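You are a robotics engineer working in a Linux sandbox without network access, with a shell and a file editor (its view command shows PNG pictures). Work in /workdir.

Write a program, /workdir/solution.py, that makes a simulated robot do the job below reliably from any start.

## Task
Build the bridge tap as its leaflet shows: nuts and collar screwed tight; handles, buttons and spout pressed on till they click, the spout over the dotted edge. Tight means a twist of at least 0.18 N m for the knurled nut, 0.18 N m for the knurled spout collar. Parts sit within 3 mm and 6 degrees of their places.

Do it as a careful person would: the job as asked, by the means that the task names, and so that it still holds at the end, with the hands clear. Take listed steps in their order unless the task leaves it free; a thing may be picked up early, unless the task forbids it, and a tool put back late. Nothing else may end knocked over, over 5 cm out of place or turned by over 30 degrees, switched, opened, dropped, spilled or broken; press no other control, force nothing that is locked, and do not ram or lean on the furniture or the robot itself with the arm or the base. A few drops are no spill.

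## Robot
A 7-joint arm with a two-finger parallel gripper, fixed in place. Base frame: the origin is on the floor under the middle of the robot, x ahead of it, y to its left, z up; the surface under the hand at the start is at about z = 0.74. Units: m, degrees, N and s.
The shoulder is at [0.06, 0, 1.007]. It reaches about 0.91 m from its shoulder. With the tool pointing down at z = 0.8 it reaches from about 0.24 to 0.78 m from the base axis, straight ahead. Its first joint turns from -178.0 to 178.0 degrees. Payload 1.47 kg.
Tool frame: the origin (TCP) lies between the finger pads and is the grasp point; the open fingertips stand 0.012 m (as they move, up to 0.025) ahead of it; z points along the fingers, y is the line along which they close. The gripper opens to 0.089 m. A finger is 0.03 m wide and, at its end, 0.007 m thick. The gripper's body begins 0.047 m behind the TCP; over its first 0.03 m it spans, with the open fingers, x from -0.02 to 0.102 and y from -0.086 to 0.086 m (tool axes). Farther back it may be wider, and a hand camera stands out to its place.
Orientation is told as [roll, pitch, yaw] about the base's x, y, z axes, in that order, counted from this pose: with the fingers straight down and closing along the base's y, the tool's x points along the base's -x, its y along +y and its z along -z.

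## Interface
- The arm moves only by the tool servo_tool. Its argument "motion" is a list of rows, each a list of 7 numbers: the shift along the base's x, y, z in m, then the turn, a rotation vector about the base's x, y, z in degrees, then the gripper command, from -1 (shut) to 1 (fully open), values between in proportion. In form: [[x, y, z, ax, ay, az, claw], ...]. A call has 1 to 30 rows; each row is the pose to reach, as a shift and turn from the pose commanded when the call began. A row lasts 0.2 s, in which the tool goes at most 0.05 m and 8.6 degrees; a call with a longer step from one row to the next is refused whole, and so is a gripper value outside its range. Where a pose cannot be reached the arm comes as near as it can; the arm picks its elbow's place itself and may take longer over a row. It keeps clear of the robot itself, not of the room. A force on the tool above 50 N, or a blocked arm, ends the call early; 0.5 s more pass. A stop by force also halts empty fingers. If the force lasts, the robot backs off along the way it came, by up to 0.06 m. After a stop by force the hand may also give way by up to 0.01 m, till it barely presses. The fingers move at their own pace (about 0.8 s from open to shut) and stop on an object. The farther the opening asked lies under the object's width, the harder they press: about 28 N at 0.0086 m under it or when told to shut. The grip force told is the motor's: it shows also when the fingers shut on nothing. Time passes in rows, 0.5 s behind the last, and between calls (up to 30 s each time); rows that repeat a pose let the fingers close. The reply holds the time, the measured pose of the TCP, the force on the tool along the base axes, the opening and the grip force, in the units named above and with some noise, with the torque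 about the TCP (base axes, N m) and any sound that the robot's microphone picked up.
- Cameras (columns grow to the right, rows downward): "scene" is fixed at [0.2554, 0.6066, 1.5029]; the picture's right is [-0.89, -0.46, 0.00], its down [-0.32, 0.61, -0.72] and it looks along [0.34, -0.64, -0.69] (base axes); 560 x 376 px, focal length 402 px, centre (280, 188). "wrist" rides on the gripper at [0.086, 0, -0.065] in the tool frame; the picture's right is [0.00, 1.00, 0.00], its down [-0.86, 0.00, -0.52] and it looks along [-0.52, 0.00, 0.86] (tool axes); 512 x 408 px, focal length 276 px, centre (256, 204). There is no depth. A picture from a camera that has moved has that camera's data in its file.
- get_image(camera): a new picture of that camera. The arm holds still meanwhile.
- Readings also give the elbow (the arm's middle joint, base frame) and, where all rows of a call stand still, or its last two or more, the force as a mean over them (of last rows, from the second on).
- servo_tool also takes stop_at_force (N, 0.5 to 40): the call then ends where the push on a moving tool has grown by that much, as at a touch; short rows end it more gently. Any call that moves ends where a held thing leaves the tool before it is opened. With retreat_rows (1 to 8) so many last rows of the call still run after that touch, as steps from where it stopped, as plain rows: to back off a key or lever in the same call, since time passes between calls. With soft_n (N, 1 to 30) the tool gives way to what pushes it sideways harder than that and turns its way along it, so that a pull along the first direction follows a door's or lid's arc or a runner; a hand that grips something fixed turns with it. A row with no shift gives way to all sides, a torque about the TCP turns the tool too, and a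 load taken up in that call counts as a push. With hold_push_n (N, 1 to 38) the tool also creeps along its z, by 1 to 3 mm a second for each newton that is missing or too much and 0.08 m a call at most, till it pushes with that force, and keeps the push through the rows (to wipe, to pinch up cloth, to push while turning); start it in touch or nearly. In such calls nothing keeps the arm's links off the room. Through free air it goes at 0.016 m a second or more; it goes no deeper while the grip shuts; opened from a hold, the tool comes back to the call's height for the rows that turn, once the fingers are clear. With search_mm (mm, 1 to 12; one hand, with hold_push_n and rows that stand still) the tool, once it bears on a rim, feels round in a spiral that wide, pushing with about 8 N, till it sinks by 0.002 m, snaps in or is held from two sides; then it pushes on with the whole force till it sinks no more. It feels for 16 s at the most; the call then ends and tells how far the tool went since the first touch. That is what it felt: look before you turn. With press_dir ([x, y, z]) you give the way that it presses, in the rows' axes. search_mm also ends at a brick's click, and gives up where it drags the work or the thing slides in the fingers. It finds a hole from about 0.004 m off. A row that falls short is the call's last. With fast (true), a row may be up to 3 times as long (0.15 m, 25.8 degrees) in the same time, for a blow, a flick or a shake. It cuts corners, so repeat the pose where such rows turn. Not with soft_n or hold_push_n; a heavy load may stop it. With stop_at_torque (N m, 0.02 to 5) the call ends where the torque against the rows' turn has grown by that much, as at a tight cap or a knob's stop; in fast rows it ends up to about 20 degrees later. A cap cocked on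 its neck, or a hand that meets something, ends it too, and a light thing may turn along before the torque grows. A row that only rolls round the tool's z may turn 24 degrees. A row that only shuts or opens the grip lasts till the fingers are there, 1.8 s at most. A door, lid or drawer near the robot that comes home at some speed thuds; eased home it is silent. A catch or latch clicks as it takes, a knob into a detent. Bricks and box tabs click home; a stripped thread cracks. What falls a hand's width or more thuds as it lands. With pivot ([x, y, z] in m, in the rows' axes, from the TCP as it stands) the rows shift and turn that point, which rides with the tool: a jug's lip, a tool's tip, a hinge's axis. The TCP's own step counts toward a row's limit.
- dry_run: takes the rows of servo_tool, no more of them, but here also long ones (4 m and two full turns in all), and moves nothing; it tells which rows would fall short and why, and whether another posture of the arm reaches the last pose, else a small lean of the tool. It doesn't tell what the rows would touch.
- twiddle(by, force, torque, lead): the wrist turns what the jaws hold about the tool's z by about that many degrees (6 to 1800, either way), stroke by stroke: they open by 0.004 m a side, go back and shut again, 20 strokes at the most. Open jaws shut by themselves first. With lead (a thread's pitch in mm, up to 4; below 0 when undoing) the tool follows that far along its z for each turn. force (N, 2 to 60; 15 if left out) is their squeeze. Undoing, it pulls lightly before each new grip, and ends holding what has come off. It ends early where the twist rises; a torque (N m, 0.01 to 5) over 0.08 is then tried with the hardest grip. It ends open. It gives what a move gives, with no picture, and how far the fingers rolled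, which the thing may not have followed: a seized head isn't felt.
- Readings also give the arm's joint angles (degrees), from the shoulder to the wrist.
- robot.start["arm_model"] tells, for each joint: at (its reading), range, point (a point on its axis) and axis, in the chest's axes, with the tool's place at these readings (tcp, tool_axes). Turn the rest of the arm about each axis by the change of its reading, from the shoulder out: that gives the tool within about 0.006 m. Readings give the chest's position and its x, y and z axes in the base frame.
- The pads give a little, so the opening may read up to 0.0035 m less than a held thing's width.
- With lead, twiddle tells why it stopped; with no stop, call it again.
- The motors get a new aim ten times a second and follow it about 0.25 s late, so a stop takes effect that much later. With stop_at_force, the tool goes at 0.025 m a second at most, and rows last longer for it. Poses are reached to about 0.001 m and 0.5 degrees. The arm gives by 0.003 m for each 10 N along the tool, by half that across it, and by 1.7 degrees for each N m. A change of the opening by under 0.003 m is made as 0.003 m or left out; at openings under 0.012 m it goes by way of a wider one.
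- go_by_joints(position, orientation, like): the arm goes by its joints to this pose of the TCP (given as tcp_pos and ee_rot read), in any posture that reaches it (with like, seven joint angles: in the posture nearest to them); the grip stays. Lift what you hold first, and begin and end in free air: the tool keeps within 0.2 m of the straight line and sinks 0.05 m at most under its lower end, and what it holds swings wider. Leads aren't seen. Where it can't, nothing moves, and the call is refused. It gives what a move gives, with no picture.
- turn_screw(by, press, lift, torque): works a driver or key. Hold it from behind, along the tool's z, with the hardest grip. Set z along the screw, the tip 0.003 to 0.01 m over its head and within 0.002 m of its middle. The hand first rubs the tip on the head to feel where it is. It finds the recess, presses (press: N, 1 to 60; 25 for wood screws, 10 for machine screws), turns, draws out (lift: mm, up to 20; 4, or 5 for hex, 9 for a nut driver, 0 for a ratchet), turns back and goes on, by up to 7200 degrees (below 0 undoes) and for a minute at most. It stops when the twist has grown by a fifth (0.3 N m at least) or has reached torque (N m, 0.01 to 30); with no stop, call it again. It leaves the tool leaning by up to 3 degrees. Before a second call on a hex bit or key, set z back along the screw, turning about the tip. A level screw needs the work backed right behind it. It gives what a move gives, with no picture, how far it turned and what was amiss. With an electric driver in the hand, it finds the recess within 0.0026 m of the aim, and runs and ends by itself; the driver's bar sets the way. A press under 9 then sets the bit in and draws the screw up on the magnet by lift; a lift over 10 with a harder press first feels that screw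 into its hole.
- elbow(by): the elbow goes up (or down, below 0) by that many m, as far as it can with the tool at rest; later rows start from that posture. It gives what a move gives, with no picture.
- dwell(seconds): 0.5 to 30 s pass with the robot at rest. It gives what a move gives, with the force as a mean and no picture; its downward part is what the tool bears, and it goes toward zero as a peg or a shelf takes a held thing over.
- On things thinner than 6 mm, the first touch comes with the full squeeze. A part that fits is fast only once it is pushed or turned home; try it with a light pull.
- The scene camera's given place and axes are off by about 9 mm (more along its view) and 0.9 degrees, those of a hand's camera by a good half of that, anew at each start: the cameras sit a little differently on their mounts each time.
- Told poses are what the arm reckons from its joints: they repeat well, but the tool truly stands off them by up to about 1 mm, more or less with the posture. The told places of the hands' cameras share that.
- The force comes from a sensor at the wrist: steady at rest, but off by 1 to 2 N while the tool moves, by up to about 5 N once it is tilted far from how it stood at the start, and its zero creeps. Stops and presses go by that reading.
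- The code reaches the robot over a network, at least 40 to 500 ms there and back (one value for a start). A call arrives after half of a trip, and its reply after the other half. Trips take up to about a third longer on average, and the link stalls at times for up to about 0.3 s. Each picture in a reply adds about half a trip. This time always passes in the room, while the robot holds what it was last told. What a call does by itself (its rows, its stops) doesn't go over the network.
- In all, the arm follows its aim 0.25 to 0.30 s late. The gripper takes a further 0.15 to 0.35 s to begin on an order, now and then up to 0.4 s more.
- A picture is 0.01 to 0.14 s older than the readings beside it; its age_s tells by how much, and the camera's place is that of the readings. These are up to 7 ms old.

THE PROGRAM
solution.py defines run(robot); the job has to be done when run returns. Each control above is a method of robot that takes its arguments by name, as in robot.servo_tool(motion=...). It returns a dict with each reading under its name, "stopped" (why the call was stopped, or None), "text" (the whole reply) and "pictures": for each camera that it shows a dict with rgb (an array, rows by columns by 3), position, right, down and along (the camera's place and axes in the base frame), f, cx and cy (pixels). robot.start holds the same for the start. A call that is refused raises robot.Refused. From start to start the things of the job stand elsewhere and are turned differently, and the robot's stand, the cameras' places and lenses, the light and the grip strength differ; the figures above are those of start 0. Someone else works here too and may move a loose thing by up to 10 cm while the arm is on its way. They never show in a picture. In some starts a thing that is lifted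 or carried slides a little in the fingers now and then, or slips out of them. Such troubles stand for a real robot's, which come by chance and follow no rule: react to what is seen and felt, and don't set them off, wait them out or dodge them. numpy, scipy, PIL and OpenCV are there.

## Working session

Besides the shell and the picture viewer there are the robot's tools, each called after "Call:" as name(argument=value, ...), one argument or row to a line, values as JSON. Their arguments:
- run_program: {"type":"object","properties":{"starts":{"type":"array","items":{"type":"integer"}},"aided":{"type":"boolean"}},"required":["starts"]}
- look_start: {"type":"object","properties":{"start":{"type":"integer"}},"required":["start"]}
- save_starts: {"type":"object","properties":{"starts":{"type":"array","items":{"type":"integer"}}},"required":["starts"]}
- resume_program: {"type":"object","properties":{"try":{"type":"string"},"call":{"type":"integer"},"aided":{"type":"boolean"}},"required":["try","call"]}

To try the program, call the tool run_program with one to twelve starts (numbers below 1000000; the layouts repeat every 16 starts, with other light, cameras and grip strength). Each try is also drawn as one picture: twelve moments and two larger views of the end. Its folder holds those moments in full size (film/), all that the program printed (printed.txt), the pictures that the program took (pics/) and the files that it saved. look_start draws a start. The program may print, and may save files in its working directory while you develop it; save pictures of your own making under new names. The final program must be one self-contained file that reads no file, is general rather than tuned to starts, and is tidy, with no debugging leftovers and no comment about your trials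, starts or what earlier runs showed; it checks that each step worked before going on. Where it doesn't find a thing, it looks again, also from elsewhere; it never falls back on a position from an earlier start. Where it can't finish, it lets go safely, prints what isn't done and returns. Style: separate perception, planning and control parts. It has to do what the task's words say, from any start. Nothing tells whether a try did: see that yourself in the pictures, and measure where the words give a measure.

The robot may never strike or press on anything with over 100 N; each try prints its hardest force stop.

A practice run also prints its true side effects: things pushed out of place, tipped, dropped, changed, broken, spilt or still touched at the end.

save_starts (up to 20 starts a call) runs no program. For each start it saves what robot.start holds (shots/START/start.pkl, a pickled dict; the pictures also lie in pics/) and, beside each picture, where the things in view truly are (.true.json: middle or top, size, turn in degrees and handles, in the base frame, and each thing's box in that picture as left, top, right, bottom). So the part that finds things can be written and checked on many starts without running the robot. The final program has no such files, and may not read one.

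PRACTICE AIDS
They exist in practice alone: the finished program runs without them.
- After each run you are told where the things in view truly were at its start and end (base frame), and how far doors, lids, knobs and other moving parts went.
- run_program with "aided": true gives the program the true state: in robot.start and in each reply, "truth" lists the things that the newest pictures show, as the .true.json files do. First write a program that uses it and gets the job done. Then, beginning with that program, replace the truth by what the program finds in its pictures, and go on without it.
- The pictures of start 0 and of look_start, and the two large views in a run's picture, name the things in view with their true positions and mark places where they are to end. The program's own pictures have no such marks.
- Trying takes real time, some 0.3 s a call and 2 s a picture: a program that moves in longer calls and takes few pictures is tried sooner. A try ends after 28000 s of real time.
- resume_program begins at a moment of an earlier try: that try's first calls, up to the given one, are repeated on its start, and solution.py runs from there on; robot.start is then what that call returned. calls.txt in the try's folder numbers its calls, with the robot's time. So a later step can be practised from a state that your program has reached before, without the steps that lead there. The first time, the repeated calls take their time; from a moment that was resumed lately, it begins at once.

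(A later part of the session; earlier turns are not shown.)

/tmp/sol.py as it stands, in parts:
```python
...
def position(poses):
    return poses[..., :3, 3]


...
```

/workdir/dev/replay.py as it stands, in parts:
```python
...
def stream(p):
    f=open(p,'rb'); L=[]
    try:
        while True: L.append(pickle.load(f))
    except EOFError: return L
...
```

```bash
cd /workdir; grep -v '^      ' runs/036_start212/log.txt | sed -n '139,300p' | grep -v "hindrance.*->  $\|restanding.*->  $" | cut -c1-215
```

```text
mounted: cross handle (red side)
#686 1320s inspect(<cross handle [ 783.  -289.9  755.2] tilt 62 b1.4 s0.40 e47>) -> <cross handle [ 782.1 -291.4  755.2] tilt 60 b1.4 s0.36 e45>  cpu10
#686 1320s restanding(<cross handle [ 782.1 -291.4  755.2] tilt 60 b1.4 s0.36 e45>) -> (<g w42/50 lean 75>, [557.3 148.3 754.3] t16 y61) 
    confirm <cross handle [ 782.6 -291.8  755.3] tilt 57 b1.4 s0.36 e45> TRUE cross handle d[-0.6  0.8  1.7] tilt 56 yaw 53.0
trying again, as the hand met something on its way to the cross handle
#713 1375s inspect(<cross handle [ 782.6 -291.8  755.3] tilt 57 b1.4 s0.36 e45>) -> <cross handle [ 782.6 -291.9  756.2] tilt 55 b1.5 s0.42 e0>  cpu16
#713 1375s restanding(<cross handle [ 782.6 -291.9  756.2] tilt 55 b1.5 s0.42 e0>) -> (<g w42/56 lean 67>, [559.1 148.8 753.1] t8 y60) 
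#713 1375s hindrance(<cross handle [ 782.6 -291.9  756.2] tilt 55 b1.5 s0.42 e0>, restanding) -> <spout [ 728.6 -415.6  862.4] tilt 0 binf s1.00 e0>  cpu5
#766 1481s inspect(<spout [ 905.7 -312.   760.8] tilt 89 binf s1.00 e0>) -> <spout [ 905.7 -312.   760.8] tilt 89 binf s1.00 e0>  cpu12
#766 1481s dragging(<spout [ 905.7 -312.   760.8] tilt 89 binf s1.00 e0>) ->  
#766 1481s dragging(<spout [ 905.7 -312.   760.8] tilt 89 binf s1.00 e0>) ->  
#766 1481s dragging(<spout [ 905.7 -312.   760.8] tilt 89 binf s1.00 e0>) ->  
#766 1481s dragging(<spout [ 905.7 -312.   760.8] tilt 89 binf s1.00 e0>) ->  
trying again, as the spout is out of reach
#780 1503s inspect(<cross handle [ 782.6 -291.9  756.2] tilt 55 b1.5 s0.42 e0>) -> <cross handle [ 782.4 -291.6  755.9] tilt 56 b1.5 s0.38 e0>  cpu8
#780 1503s restanding(<cross handle [ 782.4 -291.6  755.9] tilt 56 b1.5 s0.38 e0>) -> (<g w42/56 lean 67>, [559.1 148.8 753.1] t8 y60) 
    confirm <cross handle [ 782.6 -291.7  755.9] tilt 55 b1.5 s0.38 e0> TRUE cross handle d[-0.6  0.7  1.1] tilt 56 yaw 53.0
#793 1533s grip(cross handle, <g w42/56 lean 67>) ->  tcp [ 768.  -288.4  789. ] w42.9 F[ 0.  0. -0.]
#802 1553s feel_down(0.0085) -> False tcp [528.1 140.6 778.8] w42.9 F[ 0.  0. -1.]
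#804 1556s put_down([559.1 148.8 753.1] t8 y60) ->  tcp [486.2 129.7 803.5] w56.8 F[1. 0. 0.]
#817 1573s inspect(<cross handle [561.  149.5 767.4] tilt 8 binf s1.00 e0>) -> <cross handle [558.6 149.  765.4] tilt 0 binf s0.37 e94>  cpu7
#817 1573s upright(<cross handle [558.6 149.  765.4] tilt 0 binf s0.37 e94>, 0.0235, ) -> <g w22/36 lean 0> 
    confirm <cross handle [558.6 149.  765.4] tilt 0 binf s0.37 e94> TRUE cross handle d[0.4 0.  0.6] tilt 0 yaw 61.0
#830 1601s grip(cross handle, <g w22/36 lean 0>) ->  tcp [558.3 149.1 800.5] w22.0 F[-0.  0.  3.]
    locate_held [0. 0. 0. 0. 0. 0.] ref [ 0.7 -0.7 -0.2]  TRUE  d[ 0.4 -0.5  0. ] tilt 1 yaw 0.0
    locate_body [0. 0. 0. 0. 0. 0.]
    locate_held [0. 0. 0. 0. 0. 0.] ref [ 0.7 -0.7 -0.2]  TRUE  d[ 0.4 -0.5  0.5] tilt 1 yaw -5.0
    locate_body [0.  0.2 0.  0.  0.  0.1]
#852 1633s hover_over(cross handle (blue side)) -> [ 598.4 -261.1  930.1] t180 y-5 
#858 1644s feel_down(0.0198, 0.0015) -> True tcp [ 598.5 -261.1  943. ] w22.0 F[-0.  0. -1.]
   #863 servo_tool None ['heard: snap'] 
#864 1654s press(30, 0.9271) ->  tcp [ 598.  -261.3  930.1] w22.0 F[-2.  1. -0.]
mounted: cross handle (blue side)
#892 1703s search_below(<red button [ 527.6 -265.6  759.9] tilt 6 b3.9 s0.58 e90>) ->   cpu19
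#892 1703s inspect(<red button [ 527.6 -265.6  759.9] tilt 6 b3.9 s0.58 e90>) ->   cpu30
#907 1744s inspect(<red button [ 484.5 -277.8  750.9] tilt 12 b1.4 s0.29 e55>) -> <red button [ 480.9 -280.1  752. ] tilt 24 b1.4 s0.25 e44>  cpu8
#907 1744s restanding(<red button [ 480.9 -280.1  752. ] tilt 24 b1.4 s0.25 e44>) -> (<g w21/35 lean 8>, [551.  169.3 751.5] t0 y172) 
    confirm <red button [ 480.9 -280.1  752. ] tilt 24 b1.4 s0.25 e44> TRUE red index button d[3.1 3.1 8. ] tilt 0 yaw -64.0
trying again, as the hand met something on its way to the red button
#932 1791s inspect(<red button [ 480.9 -280.1  752. ] tilt 24 b1.4 s0.25 e44>) -> <red button [ 481.4 -278.5  752.5] tilt 14 b1.4 s0.27 e0> 
#932 1791s restanding(<red button [ 481.4 -278.5  752.5] tilt 14 b1.4 s0.27 e0>) -> (<g w21/35 lean 0>, [551.  169.3 751.5] t0 y-136) 
    confirm <red button [ 481.7 -278.3  752.7] tilt 12 b1.4 s0.27 e0> TRUE red index button d[2.3 1.3 7.3] tilt 0 yaw -64.0
trying again, as the hand met something on its way to the red button
#956 1829s inspect(<red button [ 481.7 -278.3  752.7] tilt 12 b1.4 s0.27 e0>) -> <red button [ 480.6 -279.   752.3] tilt 25 b1.4 s0.29 e0> 
#956 1829s restanding(<red button [ 480.6 -279.   752.3] tilt 25 b1.4 s0.29 e0>) -> (<g w21/26 lean 8>, [551.  169.3 751.5] t0 y-123) 
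    confirm <red button [ 480.5 -279.   752.4] tilt 25 b1.4 s0.29 e0> TRUE red index button d[3.5 2.  7.6] tilt 0 yaw -64.0
trying again, as the hand met something on its way to the red button
#982 1871s inspect(<red button [ 480.5 -279.   752.4] tilt 25 b1.4 s0.29 e0>) -> <red button [ 480.8 -278.9  752.5] tilt 25 b1.4 s0.25 e0>  cpu5
#982 1871s restanding(<red button [ 480.8 -278.9  752.5] tilt 25 b1.4 s0.25 e0>) -> (<g w21/26 lean 8>, [551.  169.3 751.5] t0 y-136) 
    confirm <red button [ 481.  -278.9  752.8] tilt 25 b1.4 s0.25 e0> TRUE red index button d[3.  1.9 7.2] tilt 0 yaw -64.0
trying again, as the hand met something on its way to the red button
#1010 1917s inspect(<red button [ 481.  -278.9  752.8] tilt 25 b1.4 s0.25 e0>) -> <red button [ 480.8 -278.1  752.8] tilt 21 b1.4 s0.27 e0>  cpu5
#1010 1917s restanding(<red button [ 480.8 -278.1  752.8] tilt 21 b1.4 s0.27 e0>) -> (<g w21/26 lean 8>, [551.  169.3 751.5] t0 y158) 
    confirm <red button [ 480.7 -278.2  752.8] tilt 22 b1.4 s0.27 e0> TRUE red index button d[3.3 1.2 7.2] tilt 0 yaw -64.0
trying again, as the hand met something on its way to the red button
#1036 1961s inspect(<red button [ 480.7 -278.2  752.8] tilt 22 b1.4 s0.27 e0>) -> <red button [ 480.7 -279.2  751.3] tilt 22 b1.4 s0.25 e0>  cpu5
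#1036 1961s restanding(<red button [ 480.7 -279.2  751.3] tilt 22 b1.4 s0.25 e0>) -> (<g w21/26 lean 0>, [551.  169.3 751.5] t0 y158) 
    confirm <red button [ 480.6 -279.2  751.4] tilt 22 b1.4 s0.25 e0> TRUE red index button d[3.4 2.2 8.6] tilt 0 yaw -64.0
trying again, as the hand met something on its way to the red button
#1063 2007s inspect(<red button [ 480.6 -279.2  751.4] tilt 22 b1.4 s0.25 e0>) -> <red button [ 480.5 -279.1  751.9] tilt 24 b1.4 s0.25 e0>  cpu9
#1063 2007s dragging(<red button [ 480.5 -279.1  751.9] tilt 24 b1.4 s0.25 e0>) -> ([ 475.8 -280.   784.6] t180 y-34, [-41.7  27.6   0. ])  cpu9
#1075 2043s feel_down(0.0090, 0.0010) -> True tcp [ 476.8 -281.1  791.9] w0.0 F[-0.  0.  2.]
#1082 2066s drag(<red button [ 438.8 -251.4  751.9] tilt 24 b1.4 s0.25 e0>, [ 475.8 -280.   784.6] t180 y-34, [-41.7  27.6   0. ]) ->  tcp [ 431.  -249.7  828. ] w0.0 F[ 0.  0. -0.]
#1101 2095s search_below(<red button [ 438.8 -251.4  751.9] tilt 24 b1.4 s0.25 e0>) ->   cpu15
#1101 2095s inspect(<red button [ 438.8 -251.4  751.9] tilt 24 b1.4 s0.25 e0>) ->   cpu18
#1113 2128s inspect(<blue button [611.9 259.6 747.2] tilt 174 b2.5 s0.65 e53>) -> <blue button [611.3 258.7 746.2] tilt 179 b3.1 s0.63 e90> 
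#1146 2174s sweep(1) ->   cpu19
#1162 2213s inspect(<valve shroud [ 486.5 -295.3  760.1] tilt 107 b0.5 s0.23 e34>) ->   cpu8
#1187 2286s search_below(<knurled nut [ 652.7 -388.3  769. ] tilt 62 b1.4 s0.28 e33>) ->   cpu33
#1187 2286s inspect(<knurled nut [ 652.7 -388.3  769. ] tilt 62 b1.4 s0.28 e33>) ->   cpu72
#1198 2330s inspect(<red button [ 562.  -342.7  761.4] tilt 99 b3.3 s0.60 e60>) -> <red button [ 562.2 -343.4  761.9] tilt 95 b3.3 s0.53 e64>  cpu6
#1198 2330s dragging(<red button [ 562.2 -343.4  761.9] tilt 95 b3.3 s0.53 e64>) -> ([ 543.8 -341.1  795.2] t112 y-4, [-41.3  28.2   0. ])  cpu5
#1212 2362s feel_down(0.0090, 0.0010) -> True tcp [ 543.7 -340.7  795.2] w0.0 F[0. 0. 1.]
#1219 2384s drag(<red button [ 520.9 -315.1  761.9] tilt 95 b3.3 s0.53 e64>, [ 543.8 -341.1  795.2] t112 y-4, [-41.3  28.2   0. ]) ->  tcp [ 499.1 -310.6  836.4] w0.0 F[ 0. -0. -0.]
#1246 2426s search_below(<red button [ 520.9 -315.1  761.9] tilt 95 b3.3 s0.53 e64>) ->   cpu20
#1246 2426s inspect(<red button [ 520.9 -315.1  761.9] tilt 95 b3.3 s0.53 e64>) ->   cpu26
#1258 2461s inspect(<red button [ 557.4 -338.8  760.5] tilt 51 b3.1 s0.50 e64>) -> <red button [ 557.1 -338.7  760.9] tilt 53 b3.6 s0.56 e78>  cpu8
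#1258 2461s dragging(<red button [ 557.1 -338.7  760.9] tilt 53 b3.6 s0.56 e78>) -> ([ 537.  -336.3  794.6] t112 y-4, [-41.3  28.1   0. ])  cpu6
#1272 2498s feel_down(0.0090, 0.0010) -> True tcp [ 536.3 -336.5  794.6] w0.0 F[1. 0. 0.]
#1279 2520s drag(<red button [ 515.8 -310.5  760.9] tilt 53 b3.6 s0.56 e78>, [ 537.  -336.3  794.6] t112 y-4, [-41.3  28.1   0. ]) ->  tcp [ 492.  -305.1  834.2] w0.0 F[ 1.  0. -0.]
#1308 2564s search_below(<red button [ 515.8 -310.5  760.9] tilt 53 b3.6 s0.56 e78>) ->   cpu6
#1308 2564s inspect(<red button [ 515.8 -310.5  760.9] tilt 53 b3.6 s0.56 e78>) ->   cpu13
#1326 2592s inspect(<red button [ 552.8 -333.   759.8] tilt 1 b4.2 s0.67 e91>) -> <red button [ 552.8 -332.8  759.5] tilt 0 b4.2 s0.62 e90>  cpu10
#1326 2592s upright(<red button [ 552.8 -332.8  759.5] tilt 0 b4.2 s0.62 e90>, 0.0065, ) ->  
#1326 2592s dragging(<red button [ 552.8 -332.8  759.5] tilt 0 b4.2 s0.62 e90>) -> ([ 539.6 -327.6  793.1] t124 y-19, [-41.4  28.    0. ])  cpu4
#1335 2621s feel_down(0.0090, 0.0010) -> True tcp [ 539.7 -327.7  793.4] w0.0 F[ 1. -0.  0.]
#1342 2643s drag(<red button [ 511.4 -304.8  759.5] tilt 0 b4.2 s0.62 e90>, [ 539.6 -327.6  793.1] t124 y-19, [-41.4  28.    0. ]) ->  tcp [ 495.3 -297.5  835.4] w0.0 F[ 1. -0. -0.]
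#1361 2669s inspect(<red button [ 511.4 -304.8  759.5] tilt 0 b4.2 s0.62 e90>) -> <red button [ 543.5 -326.8  762.9] tilt 36 b2.0 s0.29 e0>  cpu6
#1361 2669s dragging(<red button [ 543.5 -326.8  762.9] tilt 36 b2.0 s0.29 e0>) -> ([ 528.3 -324.7  796.3] t116 y-19, [-41.4  28.    0. ])  cpu8
#1373 2703s feel_down(0.0090, 0.0010) -> True tcp [ 528.1 -325.1  792.1] w0.0 F[ 0. -0.  0.]
#1380 2725s drag(<red button [ 502.1 -298.8  762.9] tilt 36 b2.0 s0.29 e0>, [ 528.3 -324.7  796.3] t116 y-19, [-41.4  28.    0. ]) ->  tcp [ 482.7 -293.9  828.9] w0.0 F[ 1. -0. -1.]
#1406 2767s search_below(<red button [ 502.1 -298.8  762.9] tilt 36 b2.0 s0.29 e0>) ->   cpu5
#1406 2767s inspect(<red button [ 502.1 -298.8  762.9] tilt 36 b2.0 s0.29 e0>) ->   cpu11
#1418 2786s inspect(<red button [ 546.5 -328.6  760.2] tilt 50 b4.2 s0.69 e85>) -> <red button [ 546.1 -328.6  760.6] tilt 48 b4.2 s0.60 e69> 
#1418 2786s dragging(<red button [ 546.1 -328.6  760.6] tilt 48 b4.2 s0.60 e69>) -> ([ 533.  -324.9  794.9] t116 y-19, [-41.4  28.    0. ])  cpu6
#1431 2818s feel_down(0.0090, 0.0010) -> True tcp [ 533.2 -325.4  795.5] w0.0 F[ 0. -0.  0.]
#1438 2840s drag(<red button [ 504.7 -300.6  760.6] tilt 48 b4.2 s0.60 e69>, [ 533.  -324.9  794.9] t116 y-19, [-41.4  28.    0. ]) ->  tcp [ 489.3 -295.5  841.1] w0.0 F[ 0. -1. -1.]
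#1465 2885s search_below(<red button [ 504.7 -300.6  760.6] tilt 48 b4.2 s0.60 e69>) ->  
#1465 2885s inspect(<red button [ 504.7 -300.6  760.6] tilt 48 b4.2 s0.60 e69>) ->   cpu8
#1478 2907s inspect(<red button [ 541.  -324.1  761.9] tilt 91 b0.7 s0.50 e71>) -> <red button [ 540.5 -324.3  762. ] tilt 89 b0.6 s0.51 e66>  cpu5
#1478 2907s dragging(<red button [ 540.5 -324.3  762. ] tilt 89 b0.6 s0.51 e66>) -> ([ 524.7 -317.6  797.3] t120 y-19, [-41.4  28.    0. ])  cpu6
#1492 2943s feel_down(0.0090, 0.0010) -> True tcp [ 524.7 -317.8  797.4] w0.0 F[ 1. -0. -0.]
#1499 2965s drag(<red button [ 499.1 -296.4  762. ] tilt 89 b0.6 s0.51 e66>, [ 524.7 -317.6  797.3] t120 y-19, [-41.4  28.    0. ]) ->  tcp [ 479.8 -287.5  838.1] w0.0 F[ 1. -0. -1.]
#1517 2988s inspect(<red button [ 499.1 -296.4  762. ] tilt 89 b0.6 s0.51 e66>) ->   cpu5
#1527 3005s inspect(<red button [ 462.4 -318.9  746.4] tilt 178 b2.9 s0.60 e102>) -> <red button [ 462.3 -319.   746.4] tilt 177 b2.9 s0.58 e93>  cpu4
#1527 3005s dragging(<red button [ 462.3 -319.   746.4] tilt 177 b2.9 s0.58 e93>) -> ([ 460.1 -316.9  778.7] t180 y-38, [-39.2  31.1   0. ])  cpu7
#1538 3036s feel_down(0.0090, 0.0010) -> True tcp [ 460.8 -316.5  779.9] w0.0 F[ 1. -0. -1.]
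#1545 3058s drag(<red button [ 423.1 -287.9  746.4] tilt 177 b2.9 s0.58 e93>, [ 460.1 -316.9  778.7] t180 y-38, [-39.2  31.1   0. ]) ->  tcp [ 419.7 -284.4  826.6] w0.0 F[ 1. -1. -1.]
#1555 3070s inspect(<red button [ 423.1 -287.9  746.4] tilt 177 b2.9 s0.58 e93>) -> <red button [ 421.4 -286.7  746.5] tilt 176 b2.9 s0.59 e0> 
#1555 3070s dragging(<red button [ 421.4 -286.7  746.5] tilt 176 b2.9 s0.59 e0>) -> ([ 418.9 -284.6  778.6] t180 y-38, [-39.2  31.1   0. ])  cpu8
#1563 3098s feel_down(0.0090, 0.0010) -> True tcp [ 419.2 -284.7  780. ] w0.0 F[ 1. -0. -1.]
#1570 3119s drag(<red button [ 382.2 -255.6  746.5] tilt 176 b2.9 s0.59 e0>, [ 418.9 -284.6  778.6] t180 y-38, [-39.2  31.1   0. ]) ->  tcp [ 378.4 -253.5  826.4] w0.0 F[ 0. -1. -1.]
trying again, as the red button won't stand
#1582 3137s inspect(<red button [ 382.2 -255.6  746.5] tilt 176 b2.9 s0.59 e0>) -> <red button [ 380.  -254.7  746.3] tilt 178 b2.9 s0.63 e0>  cpu5
#1582 3137s dragging(<red button [ 380.  -254.7  746.3] tilt 178 b2.9 s0.63 e0>) -> ([ 377.7 -252.8  778.6] t180 y-39, [-39.1  31.1   0. ])  cpu5
#1592 3166s feel_down(0.0090, 0.0010) -> True tcp [ 377.6 -252.6  780. ] w0.0 F[ 1. -1. -1.]
#1599 3188s drag(<red button [ 340.9 -223.5  746.3] tilt 178 b2.9 s0.63 e0>, [ 377.7 -252.8  778.6] t180 y-39, [-39.1  31.1   0. ]) ->  tcp [ 336.9 -220.1  826.7] w0.0 F[ 1. -1. -1.]
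#1610 3203s inspect(<red button [ 340.9 -223.5  746.3] tilt 178 b2.9 s0.63 e0>) -> <red button [ 339.9 -222.9  746.3] tilt 179 b2.9 s0.59 e0>  cpu7
#1610 3203s dragging(<red button [ 339.9 -222.9  746.3] tilt 179 b2.9 s0.59 e0>) -> ([ 337.5 -221.   778.6] t180 y-39, [-39.1  31.1   0. ])  cpu4
#1620 3231s feel_down(0.0090, 0.0010) -> True tcp [ 337.8 -222.1  780. ] w0.0 F[ 1. -0. -1.]
#1627 3252s drag(<red button [ 300.8 -191.7  746.3] tilt 179 b2.9 s0.59 e0>, [ 337.5 -221.   778.6] t180 y-39, [-39.1  31.1   0. ]) ->  tcp [ 297.5 -189.4  827.4] w0.0 F[ 1. -1. -1.]
#1637 3264s inspect(<red button [ 300.8 -191.7  746.3] tilt 179 b2.9 s0.59 e0>) -> <red button [ 299.3 -190.7  746.2] tilt 178 b2.9 s0.63 e0> 
#1637 3264s dragging(<red button [ 299.3 -190.7  746.2] tilt 178 b2.9 s0.63 e0>) -> ([ 296.9 -188.6  778.4] t180 y-39, [-39.1  31.1   0. ]) 
#1647 3290s feel_down(0.0090, 0.0010) -> True tcp [ 297.  -188.7  779.8] w0.0 F[ 1. -0. -1.]
#1654 3311s drag(<red button [ 260.2 -159.5  746.2] tilt 178 b2.9 s0.63 e0>, [ 296.9 -188.6  778.4] t180 y-39, [-39.1  31.1   0. ]) ->  tcp [ 256.6 -156.1  826.5] w0.0 F[ 1. -1. -1.]
#1665 3326s inspect(<red button [ 260.2 -159.5  746.2] tilt 178 b2.9 s0.63 e0>) -> <red button [ 258.  -158.   746.3] tilt 177 b2.9 s0.54 e0> 
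#1665 3326s dragging(<red button [ 258.  -158.   746.3] tilt 177 b2.9 s0.54 e0>) -> ([ 253.6 -159.   782.6] t156 y-129, [-39.1  31.2   0. ]) 
#1676 3350s feel_down(0.0090, 0.0010) -> True tcp [ 253.  -158.5  784. ] w0.0 F[ 1. -1. -1.]
#1683 3371s drag(<red button [ 218.9 -126.9  746.3] tilt 177 b2.9 s0.54 e0>, [ 253.6 -159.   782.6] t156 y-129, [-39.1  31.2   0. ]) ->  tcp [ 212.6 -127.3  831.6] w0.0 F[ 0. -1. -1.]
   REFUSED go_by_joints it found no way there; nothing moved
   REFUSED go_by_joints it found no way there; nothing moved
   REFUSED go_by_joints it found no way there; nothing moved
   REFUSED go_by_joints it found no way there; nothing moved
   REFUSED go_by_joints it found no way there; nothing moved
   REFUSED go_by_joints it found no way there; nothing moved
   REFUSED go_by_joints it found no way there; nothing moved
   REFUSED go_by_joints it found no way there; nothing moved
#1713 3408s search_below(<red button [ 218.9 -126.9  746.3] tilt 177 b2.9 s0.54 e0>) ->  
#1713 3408s inspect(<red button [ 218.9 -126.9  746.3] tilt 177 b2.9 s0.54 e0>) ->   cpu8
#1750 3460s sweep(1) ->   cpu30
   #1757 go_by_joints the force on the tool passed its limit at 50 N (the readings are from after the stop); the commanded pose is now the measured one [] 
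```

View /workdir/runs/036_start212/film.png

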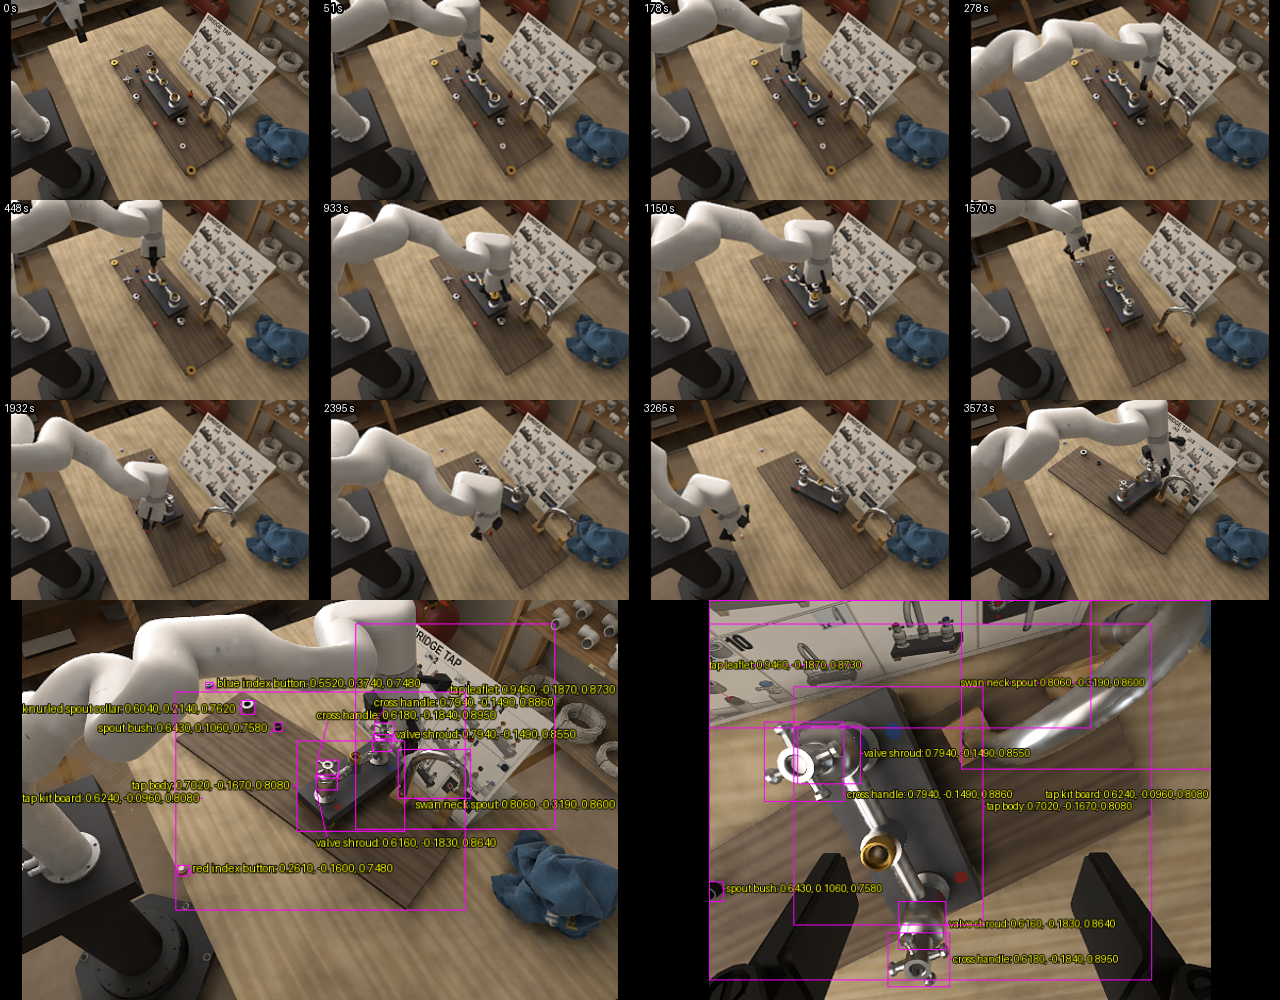

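```bash
cd /workdir; grep -v '^      ' runs/036_start202/log.txt | head -n -45 | grep -v "hindrance.*->  $\|restanding.*->  $" | cut -c1-215
```

```text
INJECT {'weak': {12, -1}, 'slip': {13, 14}, 'screw': {13}}
#51 67s survey() ->   cpu42
#62 110s inspect(<valve seat [548.3 -72.8 757. ] tilt 2 b5.2 s0.86 e132>) -> <valve seat [548.3 -72.4 757.5] tilt 0 b5.3 s0.90 e129>  cpu5
#62 110s upright(<valve seat [548.3 -72.4 757.5] tilt 0 b5.3 s0.90 e129>, 0.0055, ) -> <g w24/38 lean 0> 
#71 125s uprightness(<valve seat [548.3 -72.4 757.5] tilt 0 b5.3 s0.90 e129>) -> 0.34841788 
    confirm <valve seat [548.3 -72.4 757.5] tilt 0 b5.3 s0.90 e129> TRUE valve seat d[-0.3 -0.6 -0.5] tilt 0 yaw 24.0
#82 144s grip(valve seat, <g w24/38 lean 0>) ->  tcp [549.2 -71.7 783.2] w23.1 F[ 0. -0.  0.]
    locate_held [0. 0. 0. 0. 0. 0.] ref [ 0.7 -0.8 -0.2]  TRUE  d[ 0.5 -0.7 -0.8] tilt 0 yaw 54.0
    locate_body [ 0.   0.1  0.   0.   0.  -0. ]
#87 149s hover_over(valve seat (red side)) -> [610.4 110.4 865.1] t180 y-45 
#95 163s feel_down(0.0094, 0.0015) -> True tcp [610.6 110.2 893.2] w23.1 F[-0.  0.  0.]
#97 166s press(7, 0.8906) ->  tcp [610.4 110.2 889.5] w23.1 F[-0. -0.  1.]
#106 177s examine(valve seat, [610.4 110.4 854.5] t0 y180, 0.0160) ->  
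mounted: valve seat (red side)
#119 197s inspect(<valve seat [505.2 348.6 758.4] tilt 8 b4.8 s0.79 e124>) -> <valve seat [505.3 348.5 757.5] tilt 0 b5.3 s0.89 e129>  cpu7
#119 197s upright(<valve seat [505.3 348.5 757.5] tilt 0 b5.3 s0.89 e129>, 0.0055, ) -> <g w24/38 lean 0> 
#134 223s uprightness(<valve seat [505.3 348.5 757.5] tilt 0 b5.3 s0.89 e129>) -> 0.32030088 
    confirm <valve seat [505.4 348.5 757.5] tilt 0 b5.3 s0.89 e129> TRUE valve seat d[-0.4 -0.5 -0.5] tilt 0 yaw 129.0
#150 249s grip(valve seat, <g w24/38 lean 0>) ->  tcp [505.1 348.2 783. ] w22.9 F[ 0. -0.  0.]
    locate_held [0. 0. 0. 0. 0. 0.] ref [0.  0.4 0.3]  TRUE  d[ 0.  -0.6 -0.9] tilt 0 yaw 121.0
    locate_body [ 0.2 -0.2 -0.   0.   0.   0.2]
#156 256s hover_over(valve seat (blue side)) -> [610.5 290.3 865. ] t180 y105 
#164 270s feel_down(0.0095, 0.0015) -> False tcp [610.5 290.8 889.5] w22.9 F[ 0. -0.  0.]
#166 274s press(7, 0.8905) ->  tcp [610.1 290.7 889.5] w22.9 F[ 0. -0.  1.]
#175 285s examine(valve seat, [610.5 290.3 854.5] t0 y-180, 0.0160) ->  
mounted: valve seat (blue side)
#186 300s inspect(<red cartridge [619.4 408.3 778.9] tilt 0 b3.9 s0.67 e135>) -> <red cartridge [619.3 408.4 779.4] tilt 0 b3.9 s0.57 e163>  cpu10
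#186 300s upright(<red cartridge [619.3 408.4 779.4] tilt 0 b3.9 s0.57 e163>, 0.0320, ) -> <g w8/22 lean 0> 
    confirm <red cartridge [619.4 408.4 779.4] tilt 0 b3.9 s0.57 e163> TRUE red tap cartridge d[-0.4 -0.4 -0.4] tilt 0 yaw -13.0
#199 328s grip(red cartridge, <g w8/22 lean 0>) ->  tcp [619.7 407.8 809. ] w7.9 F[0. 0. 0.]
    locate_held [0. 0. 0. 0. 0. 0.] ref [-0.2  0.4  0.5]  TRUE  d[ 0.2  0.4 -0.1] tilt 0 yaw -48.0
    locate_body [-0.3  0.2 -0.   0.   0.  -0.1]
#206 337s hover_over(red cartridge (red side)) -> [610.5 110.5 901.4] t180 y75 
#214 351s feel_down(0.0259, 0.0015) -> True tcp [610.1 109.7 918.5] w7.9 F[ 1. -0.  1.]
#227 373s press(30, 0.8984) ->  tcp [609.8 109.4 899.1] w7.9 F[1. 0. 1.]
#234 385s feel_down(0.0350) -> True tcp [610.2 110.6 922.1] w0.0 F[0. 0. 1.]
#243 400s press(39, 0.9064, [   -0.    -0. -1000.]) ->  tcp [610.  110.7 922. ] w0.0 F[1. 0. 1.]
#244 402s press_on_top([610.5 110.5 898. ] t0 y-180, 39) -> -0.0004 
mounted: red cartridge (red side)
#255 417s inspect(<blue cartridge [782.9  42.5 752. ] tilt 95 b2.8 s0.71 e125>) -> <blue cartridge [783.1  42.9 751.9] tilt 90 b2.9 s0.65 e156>  cpu8
#255 417s restanding(<blue cartridge [783.1  42.9 751.9] tilt 90 b2.9 s0.65 e156>) -> (<g w8/22 lean 98>, [ 522.9 -221.2  743.4] t16 y30) 
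    confirm <blue cartridge [783.1  42.9 751.9] tilt 90 b2.9 s0.65 e156> TRUE blue tap cartridge d[-1.1 -0.9  0.1] tilt 90 yaw 92.0
#268 446s grip(blue cartridge, <g w8/22 lean 98>) ->  tcp [806.   43.3 771. ] w7.7 F[ 0.  0. -0.]
#277 462s feel_down(0.0080) -> False tcp [ 518.7 -222.3  796.3] w7.7 F[-0. -1.  1.]
#279 465s put_down([ 522.9 -221.2  743.4] t16 y30) ->  tcp [ 470.9 -234.9  803.5] w21.6 F[ 0. -1.  0.]
#292 481s inspect(<blue cartridge [ 530.2 -219.3  769.4] tilt 16 binf s1.00 e0>) -> <blue cartridge [ 519.8 -222.4  767.4] tilt 0 binf s0.60 e129> 
#292 481s upright(<blue cartridge [ 519.8 -222.4  767.4] tilt 0 binf s0.60 e129>, 0.0320, ) -> <g w8/22 lean 0> 
    confirm <blue cartridge [ 519.8 -222.4  767.4] tilt 0 binf s0.60 e129> TRUE blue tap cartridge d[ 0.2 -0.6 -0.4] tilt 0 yaw 26.0
#305 502s grip(blue cartridge, <g w8/22 lean 0>) ->  tcp [ 520.  -222.6  796.8] w7.9 F[1. 1. 0.]
    locate_held [0. 0. 0. 0. 0. 0.] ref [-0.6 -2.  -0.3]  TRUE  d[-0.3  0.   0.2] tilt 0 yaw 87.0
    locate_body [-0.  -0.1  0.   0.   0.  -0.1]
#312 510s hover_over(blue cartridge (blue side)) -> [610.4 290.4 901.4] t180 y15 
#320 524s feel_down(0.0266, 0.0015) -> True tcp [610.6 289.9 918.5] w7.9 F[1. 0. 0.]
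#333 545s press(30, 0.8984) ->  tcp [610.7 289.6 899.3] w7.9 F[1. 0. 1.]
#340 558s feel_down(0.0350) -> True tcp [610.3 289.6 922.1] w0.0 F[0. 0. 1.]
#349 573s press(39, 0.9064, [   -0.    -0. -1000.]) ->  tcp [609.6 289.9 922.2] w0.0 F[ 1. -0.  2.]
#350 575s press_on_top([610.4 290.4 898. ] t0 y180, 39) -> -0.0002 
mounted: blue cartridge (blue side)
#360 588s inspect(<knurled nut [ 742.6 -125.7  754.7] tilt 36 b4.7 s0.80 e178>) -> <knurled nut [ 743.  -125.6  755.6] tilt 33 b4.7 s0.75 e196> 
#360 588s restanding(<knurled nut [ 743.  -125.6  755.6] tilt 33 b4.7 s0.75 e196>) -> (<g w37/51 lean 37>, [ 530.  -229.3  740.5] t0 y-38) 
    confirm <knurled nut [ 742.9 -125.6  755.7] tilt 33 b4.7 s0.75 e196> TRUE knurled nut d[ 0.1 -0.4 -0.7] tilt 32 yaw -78.0
#373 611s grip(knurled nut, <g w37/51 lean 37>) ->  tcp [ 755.1 -125.7  776.5] w35.6 F[0. 0. 2.]
#381 624s feel_down(0.0086) -> True tcp [ 529.4 -227.8  771.4] w35.6 F[-1.  1.  2.]
#383 628s put_down([ 530.  -229.3  740.5] t0 y-38) ->  tcp [ 502.6 -212.5  811. ] w51.3 F[-1.  1.  1.]
#396 645s inspect(<knurled nut [ 530.4 -228.5  747.3] tilt 0 binf s1.00 e0>) -> <knurled nut [ 530.5 -228.2  747. ] tilt 0 binf s0.73 e205> 
#396 645s upright(<knurled nut [ 530.5 -228.2  747. ] tilt 0 binf s0.73 e205>, 0.0020, ) -> <g w37/51 lean 0> 
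    confirm <knurled nut [ 530.5 -228.2  747. ] tilt 0 binf s0.73 e205> TRUE knurled nut d[-0.5  0.2 -0. ] tilt 0 yaw -105.0
#409 665s grip(knurled nut, <g w37/51 lean 0>) ->  tcp [ 530.7 -228.4  767.2] w36.7 F[1. 0. 0.]
    locate_held [0. 0. 0. 0. 0. 0.] ref [-0.3  0.6 -0.1]  TRUE  d[-0.4 -0.6 -0.8] tilt 0 yaw -63.0
    locate_body [ 0.1  0.1  0.   0.   0.  -0. ]
#415 672s hover_over(knurled nut (red side)) -> [610.4 110.4 882.8] t180 y-60 
#423 686s feel_down(0.0134, 0.0015) -> True tcp [609.6 110.4 887.4] w36.7 F[1. 0. 0.]
   #427 twiddle the twist at the wrist rose to the torque asked for [] 1.0
#427 791s screw(0.2600, 1.5000, 8) -> True tcp [610.7 109.7 883.3] w54.8 F[0. 1. 1.]
#435 801s examine(knurled nut, [610.4 110.4 856.5] t0 y180, 0.0135) -> <knurled nut [610.  110.3 862.4] tilt 0 binf s1.00 e0> 
mounted: knurled nut (red side)
#449 824s inspect(<knurled nut [719.8 548.7 758.2] tilt 2 b5.2 s0.81 e207>) -> <knurled nut [719.3 547.5 758.9] tilt 0 b5.2 s0.80 e205>  cpu5
#449 824s upright(<knurled nut [719.3 547.5 758.9] tilt 0 b5.2 s0.80 e205>, 0.0020, ) ->  
#449 824s dragging(<knurled nut [719.3 547.5 758.9] tilt 0 b5.2 s0.80 e205>) ->  
#449 824s dragging(<knurled nut [719.3 547.5 758.9] tilt 0 b5.2 s0.80 e205>) -> ([704.9 535.6 792.8] t132 y40, [-38.5 -31.9   0. ]) 
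#449 824s hindrance(<knurled nut [719.3 547.5 758.9] tilt 0 b5.2 s0.80 e205>, dragging) -> <spout [522.8 465.5 863.4] tilt 0 binf s1.00 e0> 
#462 845s inspect(<spout [521.4 465.8 863.2] tilt 0 binf s1.00 e0>) -> <spout [521.4 465.8 863.2] tilt 0 binf s1.00 e0> 
#462 845s restanding(<spout [521.4 465.8 863.2] tilt 0 binf s1.00 e0>) -> (<g w20/34 lean 38>, [455.  -80.8 751.6] t90 y-15) 
    confirm <spout [522.1 465.5 862.9] tilt 0 binf s1.00 e0> TRUE swan neck spout d[-0.1 -0.5  0.1] tilt 0 yaw 180.0
#477 871s grip(spout, <g w20/34 lean 38>) !! the spout is not in the fingers as it should be | tcp [503.3 409.7 925.5] w24.0 F[-0. -3.  2.]
trying again, as the spout is not in the fingers as it should be
#479 875s search_below(<spout [522.6 463.8 862.9] tilt 1 binf s1.00 e0>) ->  
#492 895s inspect(<knurled nut [719.3 547.5 758.9] tilt 0 b5.2 s0.80 e205>) -> <knurled nut [725.4 547.2 759. ] tilt 0 b5.2 s0.75 e0> 
#492 895s upright(<knurled nut [725.4 547.2 759. ] tilt 0 b5.2 s0.75 e0>, 0.0020, ) ->  
```

```bash
cd /workdir/dev; cat > t_y.py <<'E'
from replay import *
for p in sys.argv[1:]:
    S=stream(p+'/shots.pkl'); last={}; print(p); prev=None
    for s in S:
        ch=[]
        for t in s['truth'] or []:
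            if t['name'].startswith('tap ') or 'swan' in t['name']:
                v=np.r_[np.array(t['centre'])*1e3,t['yaw'],t['tilt']]
                if t['name'] in last and abs(v-last[t['name']][0]).max()>1.5: ch.append('%s %s (last seen #%d)'%(t['name'],(v-last[t['name']][0]).round().astype(int).tolist(),last[t['name']][1]))
                last[t['name']]=v,s['call']
        if ch: print('#%d'%s['call'],s['tag'],(position(s['tool'])*1e3).round(),ch)
E
python3 t_y.py ../runs/036_start212 ../runs/036_start202; sed -n '686,730p' ../runs/036_start212/calls.txt | cut -c1-200
```

```text
../runs/036_start212
#701 find/inspect [ 774. -277.  824.] ['swan neck spout [-2, -1, 1, 3, 3] (last seen #690)']
#738 restand/inspect/_inspect_spout [ 788. -323.  922.] ['swan neck spout [59, 77, -4, 105, 1] (last seen #734)']
#741 restand/inspect/_inspect_spout [ 748. -248.  899.] ['swan neck spout [-26, 32, 0, 43, 0] (last seen #738)']
#745 restand/inspect/_inspect_spout [ 765. -344.  884.] ['swan neck spout [-24, -118, 2, -99, -1] (last seen #741)', 'tap body [-23, -19, 0, -3, 0] (last seen #741)']
#748 restand/inspect/_inspect_spout [ 653. -322. 1020.] ['swan neck spout [-20, -11, -2, -10, 1] (last seen #745)', 'tap body [-11, -3, 0, -2, 0] (last seen #745)', 'tap kit board [-34, -23, 0, -5, 0] (last seen #734)']
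#1146 find/<lambda>/sweep [ 724. -475.  964.] ['swan neck spout [-35, -19, 0, -39, 0] (last seen #1143)', 'tap body [0, -4, 0, 0, 0] (last seen #1143)']
#1151 find/inspect [ 486. -295.  831.] ['swan neck spout [-3, 1, 1, 4, 0] (last seen #1146)', 'tap kit board [0, -4, 0, -1, 0] (last seen #1143)']
#1167 find/inspect [ 658. -385.  847.] ['swan neck spout [29, -21, -1, -1, 1] (last seen #1162)', 'tap body [16, -21, 0, 1, 0] (last seen #1162)', 'tap kit board [16, -22, 0, 2, 0] (last seen #1162)']
#1171 find/inspect [ 656. -388.  844.] ['swan neck spout [-83, -23, 2, -3, -1] (last seen #1167)', 'tap kit board [-43, -17, 0, -7, 0] (last seen #1167)', 'tap body [13, 2, 0, 18, 0] (last seen #1167)']
#1177 find/inspect [ 652. -389.  839.] ['swan neck spout [142, 9, -2, 11, 0] (last seen #1171)', 'tap kit board [76, -6, 0, 12, 0] (last seen #1171)', 'tap body [70, 4, 0, 12, 0] (last seen #1171)']
#1753 find/inspect [ 752. -138.  863.] ['swan neck spout [-1, 7, 0, 0, 0] (last seen #1750)', 'tap body [0, 104, 0, 6, 0] (last seen #1747)', 'tap kit board [-1, 7, 0, 0, 0] (last seen #1750)']
#1756 find/inspect [ 754. -129.  859.] ['tap body [-18, -37, -2, 52, 1] (last seen #1753)']
#1765 find/<lambda>/sweep [ 492. -542.  945.] ['swan neck spout [-21, 0, 0, 2, 0] (last seen #1756)', 'tap kit board [-36, -7, 0, 4, 0] (last seen #1756)', 'tap body [-20, -80, -4, 22, 2] (last seen #1756)']
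#1794 find/<lambda>/sweep [ 723. -475.  964.] ['swan neck spout [1, -2, 0, 0, 0] (last seen #1791)']
../runs/036_start202
#484 find/inspect [692. 444. 806.] ['swan neck spout [49, -97, -3, -135, 4] (last seen #468)', 'tap kit board [4, 1, 0, -1, 0] (last seen #438)']
#503 find/inspect [698. 444. 806.] ['swan neck spout [-19, -12, -1, -10, 1] (last seen #492)', 'tap kit board [-8, -3, 0, 2, 0] (last seen #492)']
#506 find/inspect [695. 529. 874.] ['tap body [-5, -2, 0, 1, 0] (last seen #462)']
686 1320.3 s get_image
687 1329.6 s servo_tool
688 1332.5 s go_by_joints
689 1333.7 s servo_tool
690 1333.8 s get_image
691 1335.8 s servo_tool
692 1337.3 s servo_tool
693 1338.7 s servo_tool
694 1340.2 s servo_tool
695 1341.3 s servo_tool
696 1344.8 s servo_tool
697 1348.2 s go_by_joints
698 1350.0 s go_by_joints
699 1352.0 s servo_tool
700 1353.3 s servo_tool
701 1353.5 s get_image
702 1357.5 s go_by_joints
703 1359.0 s go_by_joints
704 1360.5 s go_by_joints
705 1362.5 s go_by_joints
706 1363.8 s servo_tool
707 1363.9 s get_image
708 1367.3 s go_by_joints
709 1370.4 s go_by_joints
710 1372.6 s go_by_joints
711 1374.0 s go_by_joints
712 1375.3 s servo_tool
713 1375.5 s get_image
714 1396.0 s go_by_joints
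715 1398.7 s go_by_joints
716 1400.0 s servo_tool
717 1400.2 s get_image
718 1403.8 s go_by_joints
719 1407.3 s go_by_joints
720 1408.5 s servo_tool
721 1408.7 s get_image
722 1410.5 s go_by_joints
723 1412.0 s servo_tool
724 1412.1 s get_image
725 1415.7 s go_by_joints
726 1416.9 s servo_tool
727 1417.1 s get_image
728 1419.6 s go_by_joints
729 1420.9 s servo_tool
730 1421.0 s get_image
```

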